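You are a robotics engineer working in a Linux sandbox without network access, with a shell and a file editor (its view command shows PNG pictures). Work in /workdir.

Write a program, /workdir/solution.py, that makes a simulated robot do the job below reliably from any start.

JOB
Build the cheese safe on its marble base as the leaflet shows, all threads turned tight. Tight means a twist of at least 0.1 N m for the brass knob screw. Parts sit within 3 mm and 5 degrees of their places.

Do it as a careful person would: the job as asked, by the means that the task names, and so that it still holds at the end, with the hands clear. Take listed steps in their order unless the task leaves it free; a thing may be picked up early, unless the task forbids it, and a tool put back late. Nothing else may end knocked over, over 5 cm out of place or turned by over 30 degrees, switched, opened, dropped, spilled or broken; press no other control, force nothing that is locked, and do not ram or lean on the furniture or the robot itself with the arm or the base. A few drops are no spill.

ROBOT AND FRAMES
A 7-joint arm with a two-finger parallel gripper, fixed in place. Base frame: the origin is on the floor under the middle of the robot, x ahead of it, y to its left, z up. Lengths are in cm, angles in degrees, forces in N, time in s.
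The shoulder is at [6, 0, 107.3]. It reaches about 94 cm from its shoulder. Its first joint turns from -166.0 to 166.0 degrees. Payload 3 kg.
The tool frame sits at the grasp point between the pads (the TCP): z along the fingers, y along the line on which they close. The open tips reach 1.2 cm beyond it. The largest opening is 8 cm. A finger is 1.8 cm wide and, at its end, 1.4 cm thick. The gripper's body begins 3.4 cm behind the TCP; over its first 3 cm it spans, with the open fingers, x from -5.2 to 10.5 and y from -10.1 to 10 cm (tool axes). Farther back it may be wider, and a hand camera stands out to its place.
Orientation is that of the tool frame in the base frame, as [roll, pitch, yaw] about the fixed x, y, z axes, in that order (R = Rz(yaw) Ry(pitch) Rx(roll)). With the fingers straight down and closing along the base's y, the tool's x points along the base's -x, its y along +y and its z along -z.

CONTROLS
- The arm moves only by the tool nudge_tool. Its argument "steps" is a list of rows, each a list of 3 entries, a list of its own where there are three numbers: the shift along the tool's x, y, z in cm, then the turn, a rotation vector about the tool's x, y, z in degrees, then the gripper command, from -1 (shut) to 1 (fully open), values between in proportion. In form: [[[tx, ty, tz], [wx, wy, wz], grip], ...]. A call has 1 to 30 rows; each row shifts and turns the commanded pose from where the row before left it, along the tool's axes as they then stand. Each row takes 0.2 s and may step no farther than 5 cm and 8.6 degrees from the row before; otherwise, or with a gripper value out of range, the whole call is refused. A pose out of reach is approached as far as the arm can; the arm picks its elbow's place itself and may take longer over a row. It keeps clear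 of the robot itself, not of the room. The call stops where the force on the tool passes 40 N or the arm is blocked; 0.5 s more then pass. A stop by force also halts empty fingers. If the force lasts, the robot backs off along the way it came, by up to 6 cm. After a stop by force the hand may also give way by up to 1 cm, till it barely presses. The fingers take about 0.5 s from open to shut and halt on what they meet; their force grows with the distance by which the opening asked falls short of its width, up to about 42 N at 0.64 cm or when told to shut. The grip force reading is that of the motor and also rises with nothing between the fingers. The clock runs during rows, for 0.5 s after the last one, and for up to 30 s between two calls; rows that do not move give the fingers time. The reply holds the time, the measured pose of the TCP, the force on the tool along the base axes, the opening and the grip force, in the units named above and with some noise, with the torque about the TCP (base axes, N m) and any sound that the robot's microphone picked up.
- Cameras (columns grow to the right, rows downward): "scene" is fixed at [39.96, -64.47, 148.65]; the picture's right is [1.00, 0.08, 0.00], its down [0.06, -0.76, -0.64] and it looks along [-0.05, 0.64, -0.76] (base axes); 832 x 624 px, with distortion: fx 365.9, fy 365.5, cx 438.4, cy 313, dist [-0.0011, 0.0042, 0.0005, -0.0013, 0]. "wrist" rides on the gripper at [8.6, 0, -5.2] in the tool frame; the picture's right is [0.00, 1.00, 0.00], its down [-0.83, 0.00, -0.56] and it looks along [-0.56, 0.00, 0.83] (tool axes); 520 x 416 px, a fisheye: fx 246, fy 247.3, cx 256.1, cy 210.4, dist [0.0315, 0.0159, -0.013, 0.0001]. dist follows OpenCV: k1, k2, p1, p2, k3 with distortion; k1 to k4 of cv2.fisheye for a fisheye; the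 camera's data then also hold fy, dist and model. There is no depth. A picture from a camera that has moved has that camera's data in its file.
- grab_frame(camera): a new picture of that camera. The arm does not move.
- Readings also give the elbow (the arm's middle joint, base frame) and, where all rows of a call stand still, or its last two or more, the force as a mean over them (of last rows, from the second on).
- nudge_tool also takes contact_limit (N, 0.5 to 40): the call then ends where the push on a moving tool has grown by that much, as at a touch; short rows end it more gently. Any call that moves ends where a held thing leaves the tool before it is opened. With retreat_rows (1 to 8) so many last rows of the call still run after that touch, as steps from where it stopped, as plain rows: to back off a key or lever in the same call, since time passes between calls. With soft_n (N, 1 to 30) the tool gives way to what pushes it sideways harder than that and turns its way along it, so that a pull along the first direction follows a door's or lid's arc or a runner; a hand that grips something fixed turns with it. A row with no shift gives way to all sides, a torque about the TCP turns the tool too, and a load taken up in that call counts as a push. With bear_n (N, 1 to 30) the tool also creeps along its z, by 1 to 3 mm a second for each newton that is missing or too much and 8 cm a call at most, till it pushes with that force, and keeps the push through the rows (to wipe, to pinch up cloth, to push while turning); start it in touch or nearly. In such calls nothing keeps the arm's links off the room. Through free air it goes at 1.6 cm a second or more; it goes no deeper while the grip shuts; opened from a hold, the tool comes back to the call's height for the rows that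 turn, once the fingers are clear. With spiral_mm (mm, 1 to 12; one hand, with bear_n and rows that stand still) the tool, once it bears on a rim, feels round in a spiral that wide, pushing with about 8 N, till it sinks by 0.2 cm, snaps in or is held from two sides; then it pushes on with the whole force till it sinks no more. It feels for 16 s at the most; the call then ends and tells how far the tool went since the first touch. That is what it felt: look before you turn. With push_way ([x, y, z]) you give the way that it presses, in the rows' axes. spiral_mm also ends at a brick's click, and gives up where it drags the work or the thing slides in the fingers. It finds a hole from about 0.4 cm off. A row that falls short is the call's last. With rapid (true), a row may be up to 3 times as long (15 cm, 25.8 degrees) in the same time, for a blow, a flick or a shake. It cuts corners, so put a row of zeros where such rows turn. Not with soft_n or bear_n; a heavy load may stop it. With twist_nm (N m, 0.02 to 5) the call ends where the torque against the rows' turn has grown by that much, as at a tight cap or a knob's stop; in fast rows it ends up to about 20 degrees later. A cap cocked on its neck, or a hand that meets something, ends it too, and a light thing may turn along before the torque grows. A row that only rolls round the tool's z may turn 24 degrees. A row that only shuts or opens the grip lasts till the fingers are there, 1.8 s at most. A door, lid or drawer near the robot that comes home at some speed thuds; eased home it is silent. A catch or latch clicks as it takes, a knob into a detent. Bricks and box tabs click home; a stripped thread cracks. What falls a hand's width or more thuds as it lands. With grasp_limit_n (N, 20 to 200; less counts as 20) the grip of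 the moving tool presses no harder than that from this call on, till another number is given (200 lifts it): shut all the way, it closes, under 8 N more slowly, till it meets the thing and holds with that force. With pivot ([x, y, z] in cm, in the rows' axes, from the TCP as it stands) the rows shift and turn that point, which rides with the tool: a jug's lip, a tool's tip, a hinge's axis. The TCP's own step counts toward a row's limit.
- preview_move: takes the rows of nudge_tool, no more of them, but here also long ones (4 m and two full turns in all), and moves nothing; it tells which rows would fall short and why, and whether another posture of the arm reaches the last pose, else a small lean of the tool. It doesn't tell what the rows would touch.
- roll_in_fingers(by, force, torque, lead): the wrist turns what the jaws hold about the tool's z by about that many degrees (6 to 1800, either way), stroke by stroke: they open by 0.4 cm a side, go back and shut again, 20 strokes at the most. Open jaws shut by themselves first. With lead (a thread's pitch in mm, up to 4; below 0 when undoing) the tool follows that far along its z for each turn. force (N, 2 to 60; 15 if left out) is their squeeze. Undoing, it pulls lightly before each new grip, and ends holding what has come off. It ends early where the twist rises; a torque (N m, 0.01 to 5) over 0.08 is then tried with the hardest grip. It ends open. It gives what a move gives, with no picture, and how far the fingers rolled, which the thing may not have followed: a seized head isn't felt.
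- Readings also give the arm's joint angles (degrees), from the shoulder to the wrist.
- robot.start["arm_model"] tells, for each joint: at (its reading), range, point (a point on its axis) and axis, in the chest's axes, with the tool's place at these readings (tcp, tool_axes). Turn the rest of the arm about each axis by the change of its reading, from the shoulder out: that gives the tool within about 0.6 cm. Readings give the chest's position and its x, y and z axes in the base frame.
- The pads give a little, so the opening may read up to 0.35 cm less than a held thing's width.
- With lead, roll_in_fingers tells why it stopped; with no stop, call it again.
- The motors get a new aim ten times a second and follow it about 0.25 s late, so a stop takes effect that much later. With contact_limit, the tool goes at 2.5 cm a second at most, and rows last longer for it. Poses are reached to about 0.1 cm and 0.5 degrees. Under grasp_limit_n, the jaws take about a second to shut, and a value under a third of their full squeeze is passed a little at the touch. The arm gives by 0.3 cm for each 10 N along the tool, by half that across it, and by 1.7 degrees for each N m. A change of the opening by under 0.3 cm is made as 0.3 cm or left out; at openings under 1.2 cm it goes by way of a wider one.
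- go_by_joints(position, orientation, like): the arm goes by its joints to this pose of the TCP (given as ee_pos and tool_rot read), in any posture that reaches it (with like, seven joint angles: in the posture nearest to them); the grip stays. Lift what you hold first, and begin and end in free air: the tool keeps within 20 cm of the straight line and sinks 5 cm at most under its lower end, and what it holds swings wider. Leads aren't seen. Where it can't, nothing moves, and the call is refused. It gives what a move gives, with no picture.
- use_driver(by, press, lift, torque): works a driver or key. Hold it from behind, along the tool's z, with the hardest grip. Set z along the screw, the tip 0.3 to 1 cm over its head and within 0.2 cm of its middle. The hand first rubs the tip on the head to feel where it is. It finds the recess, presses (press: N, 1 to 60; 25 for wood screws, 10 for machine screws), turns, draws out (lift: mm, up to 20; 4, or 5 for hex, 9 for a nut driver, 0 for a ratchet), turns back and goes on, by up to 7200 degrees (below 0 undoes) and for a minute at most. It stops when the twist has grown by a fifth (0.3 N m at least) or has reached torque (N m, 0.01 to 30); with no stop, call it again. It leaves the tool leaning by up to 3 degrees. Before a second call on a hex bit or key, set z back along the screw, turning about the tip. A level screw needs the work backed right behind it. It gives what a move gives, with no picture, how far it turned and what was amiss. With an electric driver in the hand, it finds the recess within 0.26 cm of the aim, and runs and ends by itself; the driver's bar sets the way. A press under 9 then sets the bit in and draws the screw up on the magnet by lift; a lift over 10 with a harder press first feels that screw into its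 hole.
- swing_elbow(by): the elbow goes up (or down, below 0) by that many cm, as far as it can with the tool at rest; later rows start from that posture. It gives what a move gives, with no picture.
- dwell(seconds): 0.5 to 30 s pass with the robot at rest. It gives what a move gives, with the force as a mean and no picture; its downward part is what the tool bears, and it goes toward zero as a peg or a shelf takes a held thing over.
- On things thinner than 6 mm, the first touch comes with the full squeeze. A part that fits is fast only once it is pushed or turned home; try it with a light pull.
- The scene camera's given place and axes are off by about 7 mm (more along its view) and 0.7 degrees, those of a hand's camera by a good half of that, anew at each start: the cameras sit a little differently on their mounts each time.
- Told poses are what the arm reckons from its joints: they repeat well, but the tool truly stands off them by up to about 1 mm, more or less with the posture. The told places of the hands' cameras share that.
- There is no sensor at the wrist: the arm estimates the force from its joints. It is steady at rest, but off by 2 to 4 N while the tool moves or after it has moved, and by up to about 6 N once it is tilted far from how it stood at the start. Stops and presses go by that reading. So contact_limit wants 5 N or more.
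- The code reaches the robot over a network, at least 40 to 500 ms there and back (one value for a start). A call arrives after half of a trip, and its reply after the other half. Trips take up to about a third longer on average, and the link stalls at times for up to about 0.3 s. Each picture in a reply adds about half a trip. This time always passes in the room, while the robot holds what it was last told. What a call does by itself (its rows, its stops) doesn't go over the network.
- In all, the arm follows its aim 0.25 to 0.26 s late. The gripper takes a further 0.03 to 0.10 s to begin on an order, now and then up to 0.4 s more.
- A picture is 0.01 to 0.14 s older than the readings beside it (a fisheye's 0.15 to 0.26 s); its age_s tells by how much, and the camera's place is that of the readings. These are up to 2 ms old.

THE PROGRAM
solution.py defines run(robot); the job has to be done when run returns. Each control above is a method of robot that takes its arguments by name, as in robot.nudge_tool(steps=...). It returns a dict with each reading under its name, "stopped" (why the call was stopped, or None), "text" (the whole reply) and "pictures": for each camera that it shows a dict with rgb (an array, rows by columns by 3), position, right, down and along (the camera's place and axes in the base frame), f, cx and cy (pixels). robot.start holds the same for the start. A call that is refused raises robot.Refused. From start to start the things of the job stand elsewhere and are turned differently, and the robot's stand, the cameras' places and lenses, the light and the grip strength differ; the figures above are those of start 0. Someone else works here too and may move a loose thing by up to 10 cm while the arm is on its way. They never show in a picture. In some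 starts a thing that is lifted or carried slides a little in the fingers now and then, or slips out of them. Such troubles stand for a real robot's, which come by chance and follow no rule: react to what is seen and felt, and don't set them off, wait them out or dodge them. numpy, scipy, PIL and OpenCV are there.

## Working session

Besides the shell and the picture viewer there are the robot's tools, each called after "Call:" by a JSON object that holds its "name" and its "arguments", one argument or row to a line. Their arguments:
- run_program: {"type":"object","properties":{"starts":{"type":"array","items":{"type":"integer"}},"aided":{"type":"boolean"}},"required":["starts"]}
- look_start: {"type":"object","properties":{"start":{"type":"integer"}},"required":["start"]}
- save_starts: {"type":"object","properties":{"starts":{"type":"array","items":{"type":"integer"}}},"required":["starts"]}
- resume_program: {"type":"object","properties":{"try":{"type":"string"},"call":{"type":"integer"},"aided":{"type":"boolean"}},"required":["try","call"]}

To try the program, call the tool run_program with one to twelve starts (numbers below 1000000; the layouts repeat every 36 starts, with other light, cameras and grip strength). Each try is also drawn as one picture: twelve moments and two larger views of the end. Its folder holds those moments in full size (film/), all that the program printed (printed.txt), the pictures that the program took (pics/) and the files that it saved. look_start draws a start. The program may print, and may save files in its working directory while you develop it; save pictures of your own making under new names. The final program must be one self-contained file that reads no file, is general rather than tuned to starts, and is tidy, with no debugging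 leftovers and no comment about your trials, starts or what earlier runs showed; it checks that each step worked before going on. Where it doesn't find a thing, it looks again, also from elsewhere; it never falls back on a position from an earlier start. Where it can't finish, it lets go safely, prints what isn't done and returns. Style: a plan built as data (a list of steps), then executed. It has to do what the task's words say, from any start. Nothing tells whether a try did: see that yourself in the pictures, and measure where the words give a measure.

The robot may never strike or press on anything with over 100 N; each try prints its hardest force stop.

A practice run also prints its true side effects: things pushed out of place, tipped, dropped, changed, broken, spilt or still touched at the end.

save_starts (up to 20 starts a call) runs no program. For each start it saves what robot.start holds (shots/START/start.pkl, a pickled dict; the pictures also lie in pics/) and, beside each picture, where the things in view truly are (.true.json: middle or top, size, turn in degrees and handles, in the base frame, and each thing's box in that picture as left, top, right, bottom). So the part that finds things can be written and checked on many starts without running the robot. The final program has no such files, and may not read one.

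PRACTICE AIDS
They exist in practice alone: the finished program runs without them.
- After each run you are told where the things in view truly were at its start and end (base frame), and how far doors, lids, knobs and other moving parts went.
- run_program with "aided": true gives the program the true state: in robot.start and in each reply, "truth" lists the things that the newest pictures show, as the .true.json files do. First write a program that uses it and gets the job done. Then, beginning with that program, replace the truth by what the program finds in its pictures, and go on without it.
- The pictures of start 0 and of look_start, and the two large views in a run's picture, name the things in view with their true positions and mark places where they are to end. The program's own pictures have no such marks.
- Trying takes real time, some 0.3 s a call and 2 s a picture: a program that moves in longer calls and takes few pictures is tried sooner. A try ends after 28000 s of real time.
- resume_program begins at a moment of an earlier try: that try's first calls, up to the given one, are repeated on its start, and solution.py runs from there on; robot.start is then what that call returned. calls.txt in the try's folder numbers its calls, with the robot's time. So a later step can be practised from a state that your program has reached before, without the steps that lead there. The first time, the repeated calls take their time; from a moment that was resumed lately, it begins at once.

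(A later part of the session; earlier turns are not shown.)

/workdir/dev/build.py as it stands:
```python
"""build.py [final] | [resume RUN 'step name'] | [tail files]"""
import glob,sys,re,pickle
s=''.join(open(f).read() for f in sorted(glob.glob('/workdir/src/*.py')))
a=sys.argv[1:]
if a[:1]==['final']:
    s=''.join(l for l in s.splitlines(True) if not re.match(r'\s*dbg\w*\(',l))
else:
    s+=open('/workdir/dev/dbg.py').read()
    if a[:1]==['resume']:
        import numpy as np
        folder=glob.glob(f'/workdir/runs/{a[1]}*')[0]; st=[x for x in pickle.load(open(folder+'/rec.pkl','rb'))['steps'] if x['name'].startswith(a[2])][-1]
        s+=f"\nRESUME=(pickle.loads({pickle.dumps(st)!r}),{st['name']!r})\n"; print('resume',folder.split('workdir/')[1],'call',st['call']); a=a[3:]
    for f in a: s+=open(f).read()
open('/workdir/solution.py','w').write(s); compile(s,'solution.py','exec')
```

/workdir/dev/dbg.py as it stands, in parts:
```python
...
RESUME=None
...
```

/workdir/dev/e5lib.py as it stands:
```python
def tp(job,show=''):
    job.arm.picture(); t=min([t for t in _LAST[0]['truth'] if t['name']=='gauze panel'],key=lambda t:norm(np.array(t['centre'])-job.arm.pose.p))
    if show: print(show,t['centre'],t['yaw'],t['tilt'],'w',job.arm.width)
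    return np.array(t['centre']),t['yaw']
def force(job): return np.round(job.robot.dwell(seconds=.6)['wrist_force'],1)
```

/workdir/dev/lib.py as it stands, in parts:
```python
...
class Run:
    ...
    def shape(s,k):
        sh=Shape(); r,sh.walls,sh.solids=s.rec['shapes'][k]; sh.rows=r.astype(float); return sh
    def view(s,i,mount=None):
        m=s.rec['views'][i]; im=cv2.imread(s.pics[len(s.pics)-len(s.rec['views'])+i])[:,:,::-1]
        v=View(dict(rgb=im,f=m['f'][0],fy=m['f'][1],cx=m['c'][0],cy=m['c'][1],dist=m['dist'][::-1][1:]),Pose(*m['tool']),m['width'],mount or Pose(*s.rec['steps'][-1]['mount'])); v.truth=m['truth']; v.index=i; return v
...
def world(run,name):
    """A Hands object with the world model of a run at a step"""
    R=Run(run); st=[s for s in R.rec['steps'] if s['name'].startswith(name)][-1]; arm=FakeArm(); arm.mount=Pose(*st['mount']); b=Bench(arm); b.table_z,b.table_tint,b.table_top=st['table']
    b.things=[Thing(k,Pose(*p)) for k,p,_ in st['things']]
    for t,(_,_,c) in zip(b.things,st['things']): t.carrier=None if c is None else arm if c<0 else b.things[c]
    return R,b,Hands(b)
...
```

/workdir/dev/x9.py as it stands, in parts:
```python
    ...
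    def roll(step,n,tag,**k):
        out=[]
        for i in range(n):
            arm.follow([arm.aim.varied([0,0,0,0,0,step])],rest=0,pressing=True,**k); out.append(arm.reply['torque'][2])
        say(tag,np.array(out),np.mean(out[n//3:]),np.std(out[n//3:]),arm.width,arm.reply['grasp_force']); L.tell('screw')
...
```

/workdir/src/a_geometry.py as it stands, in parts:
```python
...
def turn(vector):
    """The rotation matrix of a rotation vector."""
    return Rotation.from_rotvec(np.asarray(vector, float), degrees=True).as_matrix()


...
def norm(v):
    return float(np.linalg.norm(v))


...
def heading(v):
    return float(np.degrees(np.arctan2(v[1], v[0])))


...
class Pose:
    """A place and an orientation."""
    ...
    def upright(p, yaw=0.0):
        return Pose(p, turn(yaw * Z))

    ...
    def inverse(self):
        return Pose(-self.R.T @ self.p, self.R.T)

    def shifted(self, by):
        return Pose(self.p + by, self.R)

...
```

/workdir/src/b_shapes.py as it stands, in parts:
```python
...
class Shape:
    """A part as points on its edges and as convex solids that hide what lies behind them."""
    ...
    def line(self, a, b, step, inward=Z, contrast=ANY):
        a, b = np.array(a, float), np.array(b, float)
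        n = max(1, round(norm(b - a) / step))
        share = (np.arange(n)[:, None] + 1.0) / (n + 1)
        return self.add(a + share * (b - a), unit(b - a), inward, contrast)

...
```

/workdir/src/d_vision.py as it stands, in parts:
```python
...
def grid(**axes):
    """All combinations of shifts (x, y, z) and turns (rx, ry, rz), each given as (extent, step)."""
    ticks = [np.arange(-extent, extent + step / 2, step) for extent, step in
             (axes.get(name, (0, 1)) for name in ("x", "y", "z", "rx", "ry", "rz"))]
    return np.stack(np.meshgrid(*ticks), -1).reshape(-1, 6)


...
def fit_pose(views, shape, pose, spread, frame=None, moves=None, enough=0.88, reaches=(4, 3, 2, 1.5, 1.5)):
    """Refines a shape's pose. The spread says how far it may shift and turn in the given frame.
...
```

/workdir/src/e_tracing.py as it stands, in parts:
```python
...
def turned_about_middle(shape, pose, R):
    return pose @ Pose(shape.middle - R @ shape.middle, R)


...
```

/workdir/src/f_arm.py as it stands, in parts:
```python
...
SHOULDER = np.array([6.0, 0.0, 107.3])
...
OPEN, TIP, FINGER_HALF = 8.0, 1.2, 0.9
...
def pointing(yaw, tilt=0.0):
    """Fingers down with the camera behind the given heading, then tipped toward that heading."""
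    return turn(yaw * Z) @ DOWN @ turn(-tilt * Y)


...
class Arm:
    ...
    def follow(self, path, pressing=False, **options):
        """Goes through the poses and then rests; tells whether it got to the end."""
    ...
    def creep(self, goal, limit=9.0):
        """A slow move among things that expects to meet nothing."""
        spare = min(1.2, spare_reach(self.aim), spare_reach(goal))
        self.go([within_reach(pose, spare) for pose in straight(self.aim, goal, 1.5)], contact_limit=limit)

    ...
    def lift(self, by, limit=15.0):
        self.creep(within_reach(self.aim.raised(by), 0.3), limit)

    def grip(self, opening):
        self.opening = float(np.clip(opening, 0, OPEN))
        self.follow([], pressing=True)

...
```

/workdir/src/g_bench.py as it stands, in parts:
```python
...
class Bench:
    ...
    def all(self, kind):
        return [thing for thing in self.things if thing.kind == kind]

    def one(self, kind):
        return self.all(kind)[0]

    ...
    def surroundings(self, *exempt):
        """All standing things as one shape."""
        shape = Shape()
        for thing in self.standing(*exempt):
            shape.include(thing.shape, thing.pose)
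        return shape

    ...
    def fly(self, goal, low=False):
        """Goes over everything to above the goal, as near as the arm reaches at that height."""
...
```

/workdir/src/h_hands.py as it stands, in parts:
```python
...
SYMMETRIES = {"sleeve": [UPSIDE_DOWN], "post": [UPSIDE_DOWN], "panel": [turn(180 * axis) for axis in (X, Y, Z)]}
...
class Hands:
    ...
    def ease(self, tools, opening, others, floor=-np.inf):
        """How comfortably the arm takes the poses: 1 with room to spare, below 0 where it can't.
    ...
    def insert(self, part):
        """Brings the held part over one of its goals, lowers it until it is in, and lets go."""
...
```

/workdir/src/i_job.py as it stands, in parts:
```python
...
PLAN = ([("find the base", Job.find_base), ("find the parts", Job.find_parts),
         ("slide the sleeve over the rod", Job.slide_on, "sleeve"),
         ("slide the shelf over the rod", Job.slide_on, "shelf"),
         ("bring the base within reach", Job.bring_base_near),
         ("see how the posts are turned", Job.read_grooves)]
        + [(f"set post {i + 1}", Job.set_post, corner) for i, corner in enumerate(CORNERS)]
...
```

```bash
cd /workdir
cat > dev/e6.py <<'E'
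L=9.9
def experiment(job):
    arm,b,h=job.arm,job.bench,job.hands
    p=[t for t in b.all('panel') if t.carrier is None][0]; p.fallen=True; others=b.surroundings(p); rack=b.one('rack')
    print('in rack frame',rack.pose.inverse()(p.pose(p.shape.middle)),p.pose.yaw-rack.pose.yaw)
    poses=[turned_about_middle(p.shape,p.pose,R) for R in [np.eye(3)]+SYMMETRIES['panel']]; best=[]
    for pose in poses:
        if pose.R[2,1]<0: continue
        for x in np.arange(-5,5.1,1):
            for yaw in (0,180):
                for s in (30,40):
                    tools=[]
                    for t in np.linspace(0,90-s-15,12):
                        P=pose@Pose((0,-.3,0))@Pose(R=turn(-t*X))@Pose((0,.3,0)); c=P([x,-.3,L]); R=(pose.R@turn(-(90-s)*X))@pointing(yaw); side=-np.sign((R[:,1])[2])
                        tools.append(Pose(c-R@[0,3*side,TIP-1.0],R))
                    best.append((h.ease(tools[:1]+tools[5::6],6,others),x,yaw,s,tools,pose))
    best.sort(key=lambda e:-e[0]+.02*abs(e[1])); print([(round(float(e[0]),2),)+e[1:4] for e in best[:6]]); _,x,yaw,s,tools,pose=best[0]
    arm.grip(6); out=pose.R[:,2]; b.fly(tools[0].shifted(1.2*out)); arm.creep(tools[0].shifted(1.2*out)); tp(job,'beside'); arm.creep(tools[0]); tp(job,'under')
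    arm.follow(tools[:6],pressing=True); tp(job,'half'); arm.follow(tools[6:],pressing=True); tp(job,'up'); arm.grip(0); c,_=tp(job,'shut'); print('middle in tool',arm.pose.inverse()(c))
    arm.lift(4); c,_=tp(job,'lifted'); print('middle in tool',arm.pose.inverse()(c))
PLAN[:]=[(RESUME[1],experiment),('end',lambda j:None)]
E
python3 dev/build.py resume 029_start7 'take the hand' dev/e5lib.py dev/e6.py
```

```text
resume runs/029_start7 call 310
```

Call:
{"name": "resume_program", "arguments": {
  "try": "029_start7",
  "call": 310,
  "aided": true
}}

```text
start 7: the program ran to its end; ended at 838 s after 26 calls; force stops 0; side effects: cs panel2 is still touched; picture: runs/039_start7/film.png
truly, at the start (base frame, cm): marble base middle [48.7, 55.9, 82.1], turned -45.0 degrees; beech spacer sleeve middle [44.1, 41.5, 76.1], turned 161.0 degrees; round cheese shelf middle [25.8, 59.9, 75.1], turned -52.0 degrees; grooved post middle [13.6, 71.9, 80.8], turned -33.0 degrees; grooved post middle [18.6, 68.6, 80.8], turned -33.0 degrees; grooved post middle [21.9, 73.6, 80.8], turned -33.0 degrees; grooved post middle [16.9, 76.9, 80.8], turned -33.0 degrees; gauze panel middle [61.9, 42.9, 79.7], turned -51.0 degrees; gauze panel middle [65.0, 45.4, 79.7], turned -51.0 degrees; gauze panel middle [68.1, 48.0, 79.7], turned -51.0 degrees; gauze panel middle [71.2, 50.5, 79.7], turned -51.0 degrees; green safe roof middle [35.6, 82.2, 75.4], turned -152.0 degrees; white china knob middle [54.9, 31.2, 75.0], turned 171.0 degrees; brass knob screw middle [72.7, 33.2, 78.0], turned -50.0 degrees; cross screwdriver middle [77.1, 36.9, 84.8], turned -144.0 degrees; screwdriver holder middle [75.0, 35.1, 76.2], turned -50.0 degrees
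truly, at the end (base frame, cm): marble base middle [48.7, 55.9, 82.1], turned -45.0 degrees; beech spacer sleeve middle [48.7, 55.9, 78.3], turned 174.0 degrees; round cheese shelf middle [48.8, 55.8, 81.5], turned -55.0 degrees; grooved post middle [38.8, 55.8, 80.8], turned -45.0 degrees; grooved post middle [48.7, 65.8, 80.8], turned -135.0 degrees; grooved post middle [48.8, 45.9, 80.8], turned 45.0 degrees; grooved post middle [58.7, 55.9, 80.8], turned 135.0 degrees; gauze panel middle [43.8, 60.8, 81.1], turned 45.0 degrees; gauze panel middle [43.8, 50.9, 81.1], turned 135.0 degrees; gauze panel middle [53.8, 51.0, 81.1], turned 45.0 degrees; gauze panel middle [67.0, 45.2, 76.9], turned -37.0 degrees; green safe roof middle [35.6, 82.2, 75.4], turned -152.0 degrees; white china knob middle [54.9, 31.2, 75.0], turned 171.0 degrees; brass knob screw middle [72.7, 33.2, 78.0], turned -50.0 degrees; panel holder middle [65.3, 44.7, 75.3], turned -51.0 degrees; screwdriver holder middle [75.0, 35.1, 76.2], turned -50.0 degrees
in rack frame [-0.64 -1.56  2.86] -166.65708788412604
[(-3.81, np.float64(-5.0), 0, 40), (-3.81, np.float64(-5.0), 180, 40), (-3.83, np.float64(-4.0), 0, 40), (-3.83, np.float64(-4.0), 180, 40), (-3.86, np.float64(-3.0), 0, 40), (-3.86, np.float64(-3.0), 180, 40)]
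take the hand away: the arm was stopped (stopped in row 12: the force on the tool changed by as much as was asked; the commanded pose now lies on the row's line, as far along as the tool got)
in rack frame [-0.64 -1.56  2.86] -166.65708788412604
[(-3.81, np.float64(-5.0), 0, 40), (-3.81, np.float64(-5.0), 180, 40), (-3.83, np.float64(-4.0), 0, 40), (-3.83, np.float64(-4.0), 180, 40), (-3.86, np.float64(-3.0), 0, 40), (-3.86, np.float64(-3.0), 180, 40)]
take the hand away: the arm was stopped (stopped in row 12: the force on the tool changed by as much as was asked; the commanded pose now lies on the row's line, as far along as the tool got)
in rack frame [-0.64 -1.56  2.86] -166.65708788412604
[(-3.81, np.float64(-5.0), 0, 40), (-3.81, np.float64(-5.0), 180, 40), (-3.83, np.float64(-4.0), 0, 40), (-3.83, np.float64(-4.0), 180, 40), (-3.86, np.float64(-3.0), 0, 40), (-3.86, np.float64(-3.0), 180, 40)]
take the hand away: the arm was stopped (stopped in row 12: the force on the tool changed by as much as was asked; the commanded pose now lies on the row's line, as far along as the tool got)
in rack frame [-0.64 -1.56  2.86] -166.65708788412604
[(-3.81, np.float64(-5.0), 0, 40), (-3.81, np.float64(-5.0), 180, 40), (-3.83, np.float64(-4.0), 0, 40), (-3.83, np.float64(-4.0), 180, 40), (-3.86, np.float64(-3.0), 0, 40), (-3.86, np.float64(-3.0), 180, 40)]
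take the hand away: the arm was stopped (stopped in row 12: the force on the tool changed by as much as was asked; the commanded pose now lies on the row's line, as far along as the tool got)
in rack frame [-0.64 -1.56  2.86] -166.65708788412604
[(-3.81, np.float64(-5.0), 0, 40), (-3.81, np.float64(-5.0), 180, 40), (-3.83, np.float64(-4.0), 0, 40), (-3.83, np.float64(-4.0), 180, 40), (-3.86, np.float64(-3.0), 0, 40), (-3.86, np.float64(-3.0), 180, 40)]
take the hand away: the arm was stopped (stopped in row 12: the force on the tool changed by as much as was asked; the commanded pose now lies on the row's line, as far along as the tool got)
Not done: take the hand away.
```

```bash
cd /workdir
python3 - <<'E'
import sys; sys.path.insert(0,'dev')
from lib import *
for n in ('029_start10','029_start4'):
    R=Run(n); st=[s for s in R.rec['steps'] if s['name'].startswith('slide in panel 1')][0]
    v=[m for m in R.rec['views'] if m['call']>st['call']][0]
    T={t['name']:t for t in v['truth']}; F=Pose.upright(T['panel holder']['centre'],T['panel holder']['yaw']).inverse()
    print(n,[(F(t['centre']).round(1).tolist(),t['tilt']) for t in v['truth'] if t['name']=='gauze panel'])
for n in ('029_start10','029_start4','029_start7','029_start29','028_start2','029_start6'):
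    R,b,h=world(n,'slide the sleeve'); P=b.table_top; Q=np.roll(P,-1,0)
    k=max(range(len(P)),key=lambda i:norm(Q[i]-P[i])*(norm((P[i]+Q[i])/2-SHOULDER[:2])<75)); a,c=np.r_[P[k],b.table_z],np.r_[Q[k],b.table_z]
    F=Pose.upright((a+c)/2,heading(c-a)); sh=Shape().line(-45*X,45*X,1,Y); sh.solids=[(np.array([Z]),np.array([-99.]))]
    V=[R.view(i) for i in range(13)]; V=[v for v in V if F.inverse()(v.camera.p)[1]>1]
    f=fit_pose(V,sh,F,(0,2,0,0,0,2),moves=grid(y=(3,.15),rz=(3,.25))); print(n,len(V),norm(c-a).__round__(),'q%.2f'%f.quality,f.count,F.inverse()(f.pose.p).round(2),round(f.pose.yaw-F.yaw,2),'dist',f.pose.inverse()(SHOULDER)[1].round(1),'base',f.pose.inverse()(b.one('base').pose.p)[1].round(1),'rack',f.pose.inverse()(b.one('rack').pose.p)[1].round(1))
E
```

```text
029_start10 [([-0.1, -5.9, 4.4], 0), ([0.1, -2.2, 4.4], 4), ([0.0, 2.1, 4.4], 0), ([0.0, 5.7, 4.4], 4)]
029_start4 [([-0.1, -5.7, 4.5], 3), ([0.1, -2.3, 4.4], 4), ([0.0, 1.7, 4.4], 4), ([0.1, 6.1, 4.4], 0)]
029_start10 5 128 q0.88 216 [0.   1.96 0.  ] -0.42 dist -41.9 base 14.2 rack 36.3
029_start4 5 138 q0.97 293 [0.   3.16 0.  ] -1.66 dist -46.8 base 18.7 rack 27.9
029_start7 9 98 q0.13 302 [ 0.   -0.16  0.  ] 0.2 dist -30.2 base 39.6 rack 40.7
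029_start29 4 133 q0.34 247 [ 0.   -1.48  0.  ] -2.82 dist -45.0 base 33.6 rack 24.1
028_start2 6 105 q0.82 312 [0.02 3.66 0.  ] -2.63 dist -41.8 base 22.7 rack 22.7
029_start6 9 125 q0.99 348 [-0.    1.16  0.  ] -1.1 dist -31.8 base 19.9 rack 19.4
```

```bash
cd /workdir; ls; wc -l src/*.py; ls dev; ls runs | tail -5
```

```text
dev
pics
runs
shots
solution.py
src
src_v1
start0
view
   103 src/a_geometry.py
   116 src/b_shapes.py
   142 src/c_parts.py
   207 src/d_vision.py
   185 src/e_search.py
   140 src/e_tracing.py
   238 src/f_arm.py
   370 src/g_bench.py
   470 src/h_hands.py
   248 src/i_job.py
  2219 total
build.py
cal.py
dbg.py
drops.py
drops2.py
e1.py
e2.py
e3.py
e4.py
e5.py
e5lib.py
e6.py
geo.py
layouts.py
lib.py
m1.py
m2.py
m3.py
m4.py
m5.py
mont.py
sub.py
sum.py
sv.py
t_chart.py
t_find.py
t_plan.py
t_search.py
tile.py
tr.sh
truth.py
x1.py
x10.py
x11.py
x2.py
x3.py
x4.py
x5.py
x6.py
x7.py
x8.py
x9.py
xlib.py
035_start2
036_start2
037_start2
038_start2
039_start7
```

```bash
cd /workdir; cat src/a_geometry.py src/b_shapes.py src/c_parts.py
```

```text
"""Builds the cheese safe on its marble base.

Parts are found in the wrist camera's pictures and measured by fitting their edges. The camera's
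mount is calibrated on the base first. Lengths are in cm, angles in degrees, forces in N.
"""
from copy import copy
from itertools import islice
from typing import NamedTuple

import cv2
import numpy as np
from scipy import ndimage
from scipy.optimize import least_squares
from scipy.spatial import cKDTree
from scipy.spatial.transform import Rotation

# ---------------------------------------------------------------------------------- geometry

X, Y, Z = np.eye(3)


def turn(vector):
    """The rotation matrix of a rotation vector."""
    return Rotation.from_rotvec(np.asarray(vector, float), degrees=True).as_matrix()


def turn_of(matrix):
    """The rotation vector of a rotation matrix."""
    return Rotation.from_matrix(matrix).as_rotvec(degrees=True)


def unit(v):
    v = np.asarray(v, float)
    return v / (np.linalg.norm(v, axis=-1, keepdims=True) + 1e-12)


def norm(v):
    return float(np.linalg.norm(v))


def wrap(angle, period=360.0):
    return (angle + period / 2) % period - period / 2


def heading(v):
    return float(np.degrees(np.arctan2(v[1], v[0])))


def toward(angle):
    return turn(angle * Z) @ X


def angle_between(a, b):
    return float(np.degrees(np.arctan2(norm(np.cross(a, b)), np.dot(a, b))))


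def swing(a, b):
    """The smallest rotation that takes direction a to direction b."""
    return turn(unit(np.cross(a, b)) * angle_between(a, b))


class Pose:
    """A place and an orientation."""

    def __init__(self, p=(0, 0, 0), R=None):
        self.p = np.array(p, float)
        self.R = np.eye(3) if R is None else np.array(R, float)

    @staticmethod
    def upright(p, yaw=0.0):
        return Pose(p, turn(yaw * Z))

    def __matmul__(self, other):
        return Pose(self.p + self.R @ other.p, self.R @ other.R)

    def __call__(self, points):
        return np.asarray(points, float) @ self.R.T + self.p

    def inverse(self):
        return Pose(-self.R.T @ self.p, self.R.T)

    def shifted(self, by):
        return Pose(self.p + by, self.R)

    def raised(self, by):
        return self.shifted(by * Z)

    def varied(self, x):
        """Shifted by x[:3] and turned by x[3:], both in its own axes."""
        return self @ Pose(x[:3], turn(x[3:6]))

    def gap(self, other):
        """The distance and the angle to another pose."""
        return norm(self.p - other.p), norm(turn_of(self.R.T @ other.R))

    @property
    def yaw(self):
        return heading(self.R[:, 0])

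    @property
    def lean(self):
        return angle_between(self.R[:, 2], Z)


# ------------------------------------------------------------------------------------ shapes

# What tells an edge's inside from its outside, as weights on the picture's red, green and blue.
ANY, DARK, GREEN, WHITE, BLUE = np.array([[0, 0, 0], [-0.58, -0.58, -0.58], [-1.6, 1.6, 0],
                                          [-0.2, 0.2, 1.0], [-1.0, -0.2, 1.2]])


class Shape:
    """A part as points on its edges and as convex solids that hide what lies behind them."""

    def __init__(self):
        self.rows = np.zeros((0, 12))   # point, tangent, inward direction, contrast
        self.walls = []                 # round walls: their outlines depend on the viewpoint
        self.solids = []                # each as (plane normals, plane offsets)
        self.cloud = np.zeros((0, 3))   # points all over its surface, for keeping clear of it

    def add(self, points, tangents, inward, contrast):
        columns = np.broadcast_arrays(points, tangents, inward, contrast)
        self.rows = np.vstack([self.rows, np.hstack(columns)])
        return self

    def line(self, a, b, step, inward=Z, contrast=ANY):
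        a, b = np.array(a, float), np.array(b, float)
        n = max(1, round(norm(b - a) / step))
        share = (np.arange(n)[:, None] + 1.0) / (n + 1)
        return self.add(a + share * (b - a), unit(b - a), inward, contrast)

    def outline(self, corners, z, step, contrast=ANY):
        """A level polygon, given anticlockwise."""
        points = np.array([(x, y, z) for x, y in corners])
        for a, b in zip(points, np.roll(points, -1, 0)):
            self.line(a, b, step, np.cross(Z, unit(b - a)), contrast)
        return self

    def ring(self, radius, z, count, contrast=ANY, centre=(0, 0)):
        angles = 2 * np.pi * (np.arange(count) + 0.5) / count
        out = np.c_[np.cos(angles), np.sin(angles), np.zeros(count)]
        return self.add(radius * out + (*centre, z), np.cross(Z, out), -out, contrast)

    def block(self, low, high):
        self.solids.append((np.vstack([np.eye(3), -np.eye(3)]), np.r_[high, -np.array(low)]))
        ticks = [np.linspace(a, b, min(int((b - a) / 1.5) + 2, 21)) for a, b in zip(low, high)]
        points = np.stack(np.meshgrid(*ticks), -1).reshape(-1, 3)
        self.cloud = np.vstack([self.cloud, points[((points == low) | (points == high)).any(1)]])
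        return self

    def drum(self, radius, low, high):
        normals = np.array([toward(a) for a in range(0, 360, 18)] + [Z, -Z])
        self.solids.append((normals, np.r_[np.full(20, radius * 0.985), high, -low]))
        rim = radius * normals[:20:1 if radius > 2 else 2]
        self.cloud = np.vstack([self.cloud] + [rim + z * Z for z in np.linspace(
            low, high, int((high - low) / 1.5) + 2)])
        return self

    def include(self, other, pose):
        """Takes in another shape; its round walls count only where they share this one's axis."""
        rows = other.rows
        self.add(pose(rows[:, :3]), rows[:, 3:6] @ pose.R.T, rows[:, 6:9] @ pose.R.T, rows[:, 9:])
        if norm(pose.p[:2]) < 0.2 and pose.lean < 3:
            self.walls += [(z + pose.p[2], *rest) for z, *rest in other.walls]
        self.solids += [(n @ pose.R.T, d + n @ pose.R.T @ pose.p) for n, d in other.solids]
        self.cloud = np.vstack([self.cloud, pose(other.cloud)])
        return self

    def wall(self, profile, step, contrast=ANY, oval=1.0):
        """The outline of a round wall through (height, radius) pairs; oval scales it along y."""
        heights, radii = np.array(profile, float).T
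        z = np.arange(heights[0] + step / 2, heights[-1], step)
        radius = np.interp(z, heights, radii)
        slope = (np.interp(z + 0.02, heights, radii) - np.interp(z - 0.02, heights, radii)) / 0.04
        self.walls.append((z, radius, slope, contrast, oval))
        return self

    def edges(self, eye):
        """The edge rows as seen from a point in the shape's own frame."""
        rows = [self.rows]
        distance, facing = max(np.hypot(eye[0], eye[1]), 1e-6), unit(eye * (1, 1, 0))
        for z, radius, slope, contrast, oval in self.walls:
            cos = (radius + slope * (eye[2] - z)) / distance
            keep = np.abs(cos) < 0.9
            cos, sin = cos[keep, None], np.sqrt(1 - cos[keep, None] ** 2)
            for side in (1, -1):
                out = cos * facing + side * sin * np.cross(Z, facing)
                rows.append(np.hstack([out * (1, oval, 0) * radius[keep, None] + z[keep, None] * Z,
                                       unit(Z + slope[keep, None] * out), -out,
                                       np.broadcast_to(contrast, out.shape)]))
        return np.vstack(rows)

    def entries(self, eye, points, margin):
        """At what share of the way to each point a ray enters the solids, grown by the margin; 1 if never."""
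        first = np.ones(len(points))
        for normals, offsets in self.solids:
            room = offsets + margin - normals @ eye
            rate = (points - eye) @ normals.T
            at = room / np.where(np.abs(rate) < 1e-9, 1e-9, rate)
            enters = np.where(rate < -1e-9, at, 0).max(1)
            leaves = np.where(rate >= -1e-9, at, 1).min(1)
            first = np.where(enters < leaves, np.minimum(first, enters), first)
        return first

    def hides(self, eye, points, margin):
        return self.entries(eye, points, margin) < 1

    def depths(self, points):
        """About how far inside the solids the points are; below zero outside."""
        return np.max([(offsets - points @ normals.T).min(1) for normals, offsets in self.solids], 0)

    @property
    def middle(self):
        return (self.cloud.min(0) + self.cloud.max(0)) / 2


def rectangle(length, width, x=0.0, y=0.0):
    return [(x + i * length / 2, y + j * width / 2) for i, j in ((1, 1), (-1, 1), (-1, -1), (1, -1))]


# ------------------------------------------------------------------------------------- parts
# Each part's frame has its origin at the middle of its foot.

SLAB, ROD_TOP, SOCKET, SOCKET_FLOOR = 2.2, 16.15, 7.0, 0.8
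SLEEVE_HIGH, SHELF_HIGH, POST_HIGH, PANEL_HIGH = 4.2, 2.2, 12.0, 9.9
ROOF_PLATE, ROOF_HIGH, KNOB_HIGH, SCREW_HIGH, BLOCK_HIGH = 1.2, 2.8, 2.0, 1.7, 4.5
PANEL_LONG, BAR, DRIVER_LONG, OVAL = 12.9, 1.4, 20.6, 0.94
RACK_HIGH, SEAT, LEAFLET_SLOPE = 2.6, 0.8, 63.0
ROOF_SEAT, KNOB_SEAT = 12.2, 15.0
ROUND, BEECH = ("sleeve", "shelf", "knob"), ("sleeve", "shelf", "post")
CORNERS, PITS = rectangle(2 * SOCKET, 2 * SOCKET), rectangle(6, 6)
SLOTS = [(0, y) for y in (-6, -2, 2, 6)]


def base_shape():
    shape = Shape().outline(rectangle(18.38, 18.38), SLAB, 0.6, WHITE)
    for x, y in CORNERS:
        shape.outline(rectangle(2.26, 2.26, x, y), SLAB, 0.3, DARK)
    shape.wall([(SLAB + 2, 0.67), (ROD_TOP - 0.3, 0.67)], 0.5)
    return shape.block((-9.2, -9.2, 0), (9.2, 9.2, SLAB)).drum(0.68, SLAB, ROD_TOP)


def sleeve_shape():
    shape = Shape().ring(0.74, SLEEVE_HIGH - 0.1, 24, DARK).ring(1.2, SLEEVE_HIGH, 24)
    shape.ring(0.74, 0, 24, DARK).ring(1.2, 0, 24).wall([(0, 1.2), (SLEEVE_HIGH, 1.2)], 0.3)
    return shape.drum(1.2, 0, SLEEVE_HIGH - 0.1)


def shelf_shape():
    shape = Shape().ring(5.4, 0.6, 60).ring(1.4, SHELF_HIGH, 24).ring(0.73, SHELF_HIGH, 20, DARK)
    return shape.drum(5.4, 0, 0.6).drum(1.4, 0.6, SHELF_HIGH)


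def post_shape():
    """Its grooves face along x and y."""
    a, g, d = 1.1, 0.36, 0.5
    section = [(a, a), (g, a), (g, d), (-g, d), (-g, a), (-a, a), (-a, -a), (a, -a),
               (a, -g), (d, -g), (d, g), (a, g)]
    shape = Shape().outline(section, POST_HIGH, 0.2).outline(section, 0, 0.25)
    for x, y in section:
        if max(abs(x), abs(y)) == a:
            shape.line((x, y, 0), (x, y, POST_HIGH), 0.7, -unit([x, y, 0]))
    for low, high in (((-a, -a), (d, d)), ((-a, -a), (a, -g)), ((-a, -a), (-g, a)), ((g, g), (a, a))):
        shape.block((*low, 0), (*high, POST_HIGH))
    return shape


def panel_shape():
    """It is long along x and thin along y."""
    shape = Shape().outline(rectangle(PANEL_LONG, 0.6), PANEL_HIGH, 0.45, GREEN)
    for x, y in rectangle(PANEL_LONG, 0.6):
        shape.line((x, y, 2), (x, y, PANEL_HIGH), 0.9, -np.sign(x) * X)
    return shape.block((-PANEL_LONG / 2, -0.3, 0), (PANEL_LONG / 2, 0.3, PANEL_HIGH))


def roof_shape():
    shape = Shape().outline(rectangle(18, 18), ROOF_PLATE, 0.6)
    shape.ring(2.2, ROOF_HIGH, 32).ring(0.75, ROOF_HIGH, 24, DARK)
    return shape.block((-9, -9, 0), (9, 9, ROOF_PLATE)).drum(2.2, ROOF_PLATE, ROOF_HIGH)


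def knob_shape():
    shape = Shape().ring(0.32, KNOB_HIGH, 16, DARK).ring(1.7, KNOB_HIGH - 0.3, 36).ring(1.4, KNOB_HIGH, 24)
    shape.ring(0.75, 0, 24, DARK).ring(1.68, 0, 24).wall([(0, 1.7), (KNOB_HIGH - 0.3, 1.7)], 0.3, WHITE)
    return shape.drum(1.7, 0, KNOB_HIGH - 0.3).drum(1.4, 0, KNOB_HIGH)


def screw_shape():
    shape = Shape().ring(0.5, SCREW_HIGH - 0.1, 20)
    return shape.drum(0.5, SCREW_HIGH - 0.4, SCREW_HIGH - 0.1).drum(0.25, 0, SCREW_HIGH - 0.4)


def shank_shape():
    """What shows of the screw while the fingers cover its head."""
    shape = Shape().wall([(0.15, 0.29), (1.05, 0.29)], 0.1).ring(0.28, 0.12, 16).ring(0.5, SCREW_HIGH - 0.4, 24)
    return shape.drum(0.28, 0.12, SCREW_HIGH - 0.4).drum(0.5, SCREW_HIGH - 0.4, SCREW_HIGH - 0.1)


def panel_rim_shape():
    """What shows of a panel that is seen edge on, from over its end toward x."""
    shape, a, t = Shape(), PANEL_LONG / 2, 0.3
    for side in (1, -1):
        shape.line((-a, side * t, PANEL_HIGH), (a, side * t, PANEL_HIGH), 0.9, -side * Y, GREEN)
        shape.line((a, side * t, 0), (a, side * t, PANEL_HIGH), 0.9, -side * Y, GREEN)
    for x, z, inward, contrast in ((a, 0, Z, GREEN), (a, PANEL_HIGH, -X, ANY), (-a, PANEL_HIGH, X, GREEN)):
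        shape.line((x, -0.2, z), (x, 0.2, z), 0.03, inward, contrast)
    return shape.block((-a, -t, 0), (a, t, PANEL_HIGH))


def panel_frame_shape():
    """A panel's four bars, from any side."""
    shape, flat = Shape(), Pose(PANEL_HIGH / 2 * Z, turn(90 * X))
    for z in (-0.3, 0.3):
        shape.outline(rectangle(PANEL_LONG, PANEL_HIGH), z, 0.9, GREEN)
        shape.outline(rectangle(PANEL_LONG - 2 * BAR, PANEL_HIGH - 2 * BAR)[::-1], z, 0.9, GREEN)
    half = np.array([PANEL_LONG / 2, PANEL_HIGH / 2, 0.3])
    for axis in (X, Y):
        inset = (2 * half - BAR) * axis
        shape.block(-half + inset, half).block(-half, half - inset)
    return Shape().include(shape, flat)


def whole_screw_shape():
    return shank_shape().ring(0.5, SCREW_HIGH - 0.1, 20)


def holder_shape(length, width, height):
    shape = Shape().outline(rectangle(length, width), height, 0.4)
    return shape.block((-length / 2, -width / 2, 0), (length / 2, width / 2, height))


def driver_shape():
    """Its origin is its tip. Its handle has flats toward x and y, and is wider along x."""
    shape = Shape().wall([(13.9, 1.5), (14.7, 1.58), (15.5, 1.62), (19.3, 1.63)], 0.4, oval=OVAL)
    shape.wall([(10.8, 1.32), (11.8, 1.27)], 0.3, BLUE, OVAL).wall([(0.8, 0.28), (8, 0.28)], 0.6)
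    for z, half_x, half_y in ((10.65, 1.2, 1.11), (12.93, 1.32, 1.22)):
        for out, half in ((X, half_x), (-X, half_x), (Y, half_y), (-Y, half_y)):
            side = np.cross(Z, out)
            shape.line(half * (out - 0.4 * side) + z * Z, half * (out + 0.4 * side) + z * Z, 0.15, -out)
    shape.drum(0.27, 0, 10.6).drum(1.1, 10.65, 14).drum(1.4, 14.5, DRIVER_LONG)
    shape.cloud = np.vstack([shape.cloud, Shape().drum(1.6, 14.5, 20).cloud])
    return shape


def leaflet_shape():
    """Its origin is the middle of its lower edge, and it leans back along y."""
    up = turn(LEAFLET_SLOPE * X) @ Y
    shape = Shape().line(-21 * X, 21 * X, 1.0, up, WHITE)
    for x in (-21, 21):
        shape.line(x * X, x * X + 29.7 * up, 1.0, -np.sign(x) * X, WHITE)
    return shape.include(Shape().block((-21, 0, -0.2), (21, 29.7, 0)), Pose(R=turn(LEAFLET_SLOPE * X)))


SHAPES = {"leaflet": leaflet_shape(), "base": base_shape(), "sleeve": sleeve_shape(), "shelf": shelf_shape(),
          "post": post_shape(), "panel": panel_shape(), "roof": roof_shape(), "knob": knob_shape(),
          "screw": screw_shape(), "stand": holder_shape(11, 11, 2.2),
          "rack": holder_shape(15, 16, 2.6), "block": holder_shape(6, 11, BLOCK_HIGH),
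          "driver": driver_shape()}

HELD_SHAPES = {**SHAPES, "screw": shank_shape(), "panel": panel_rim_shape()}
FALLEN_SHAPES = {**SHAPES, "screw": whole_screw_shape(), "panel": panel_frame_shape()}
```

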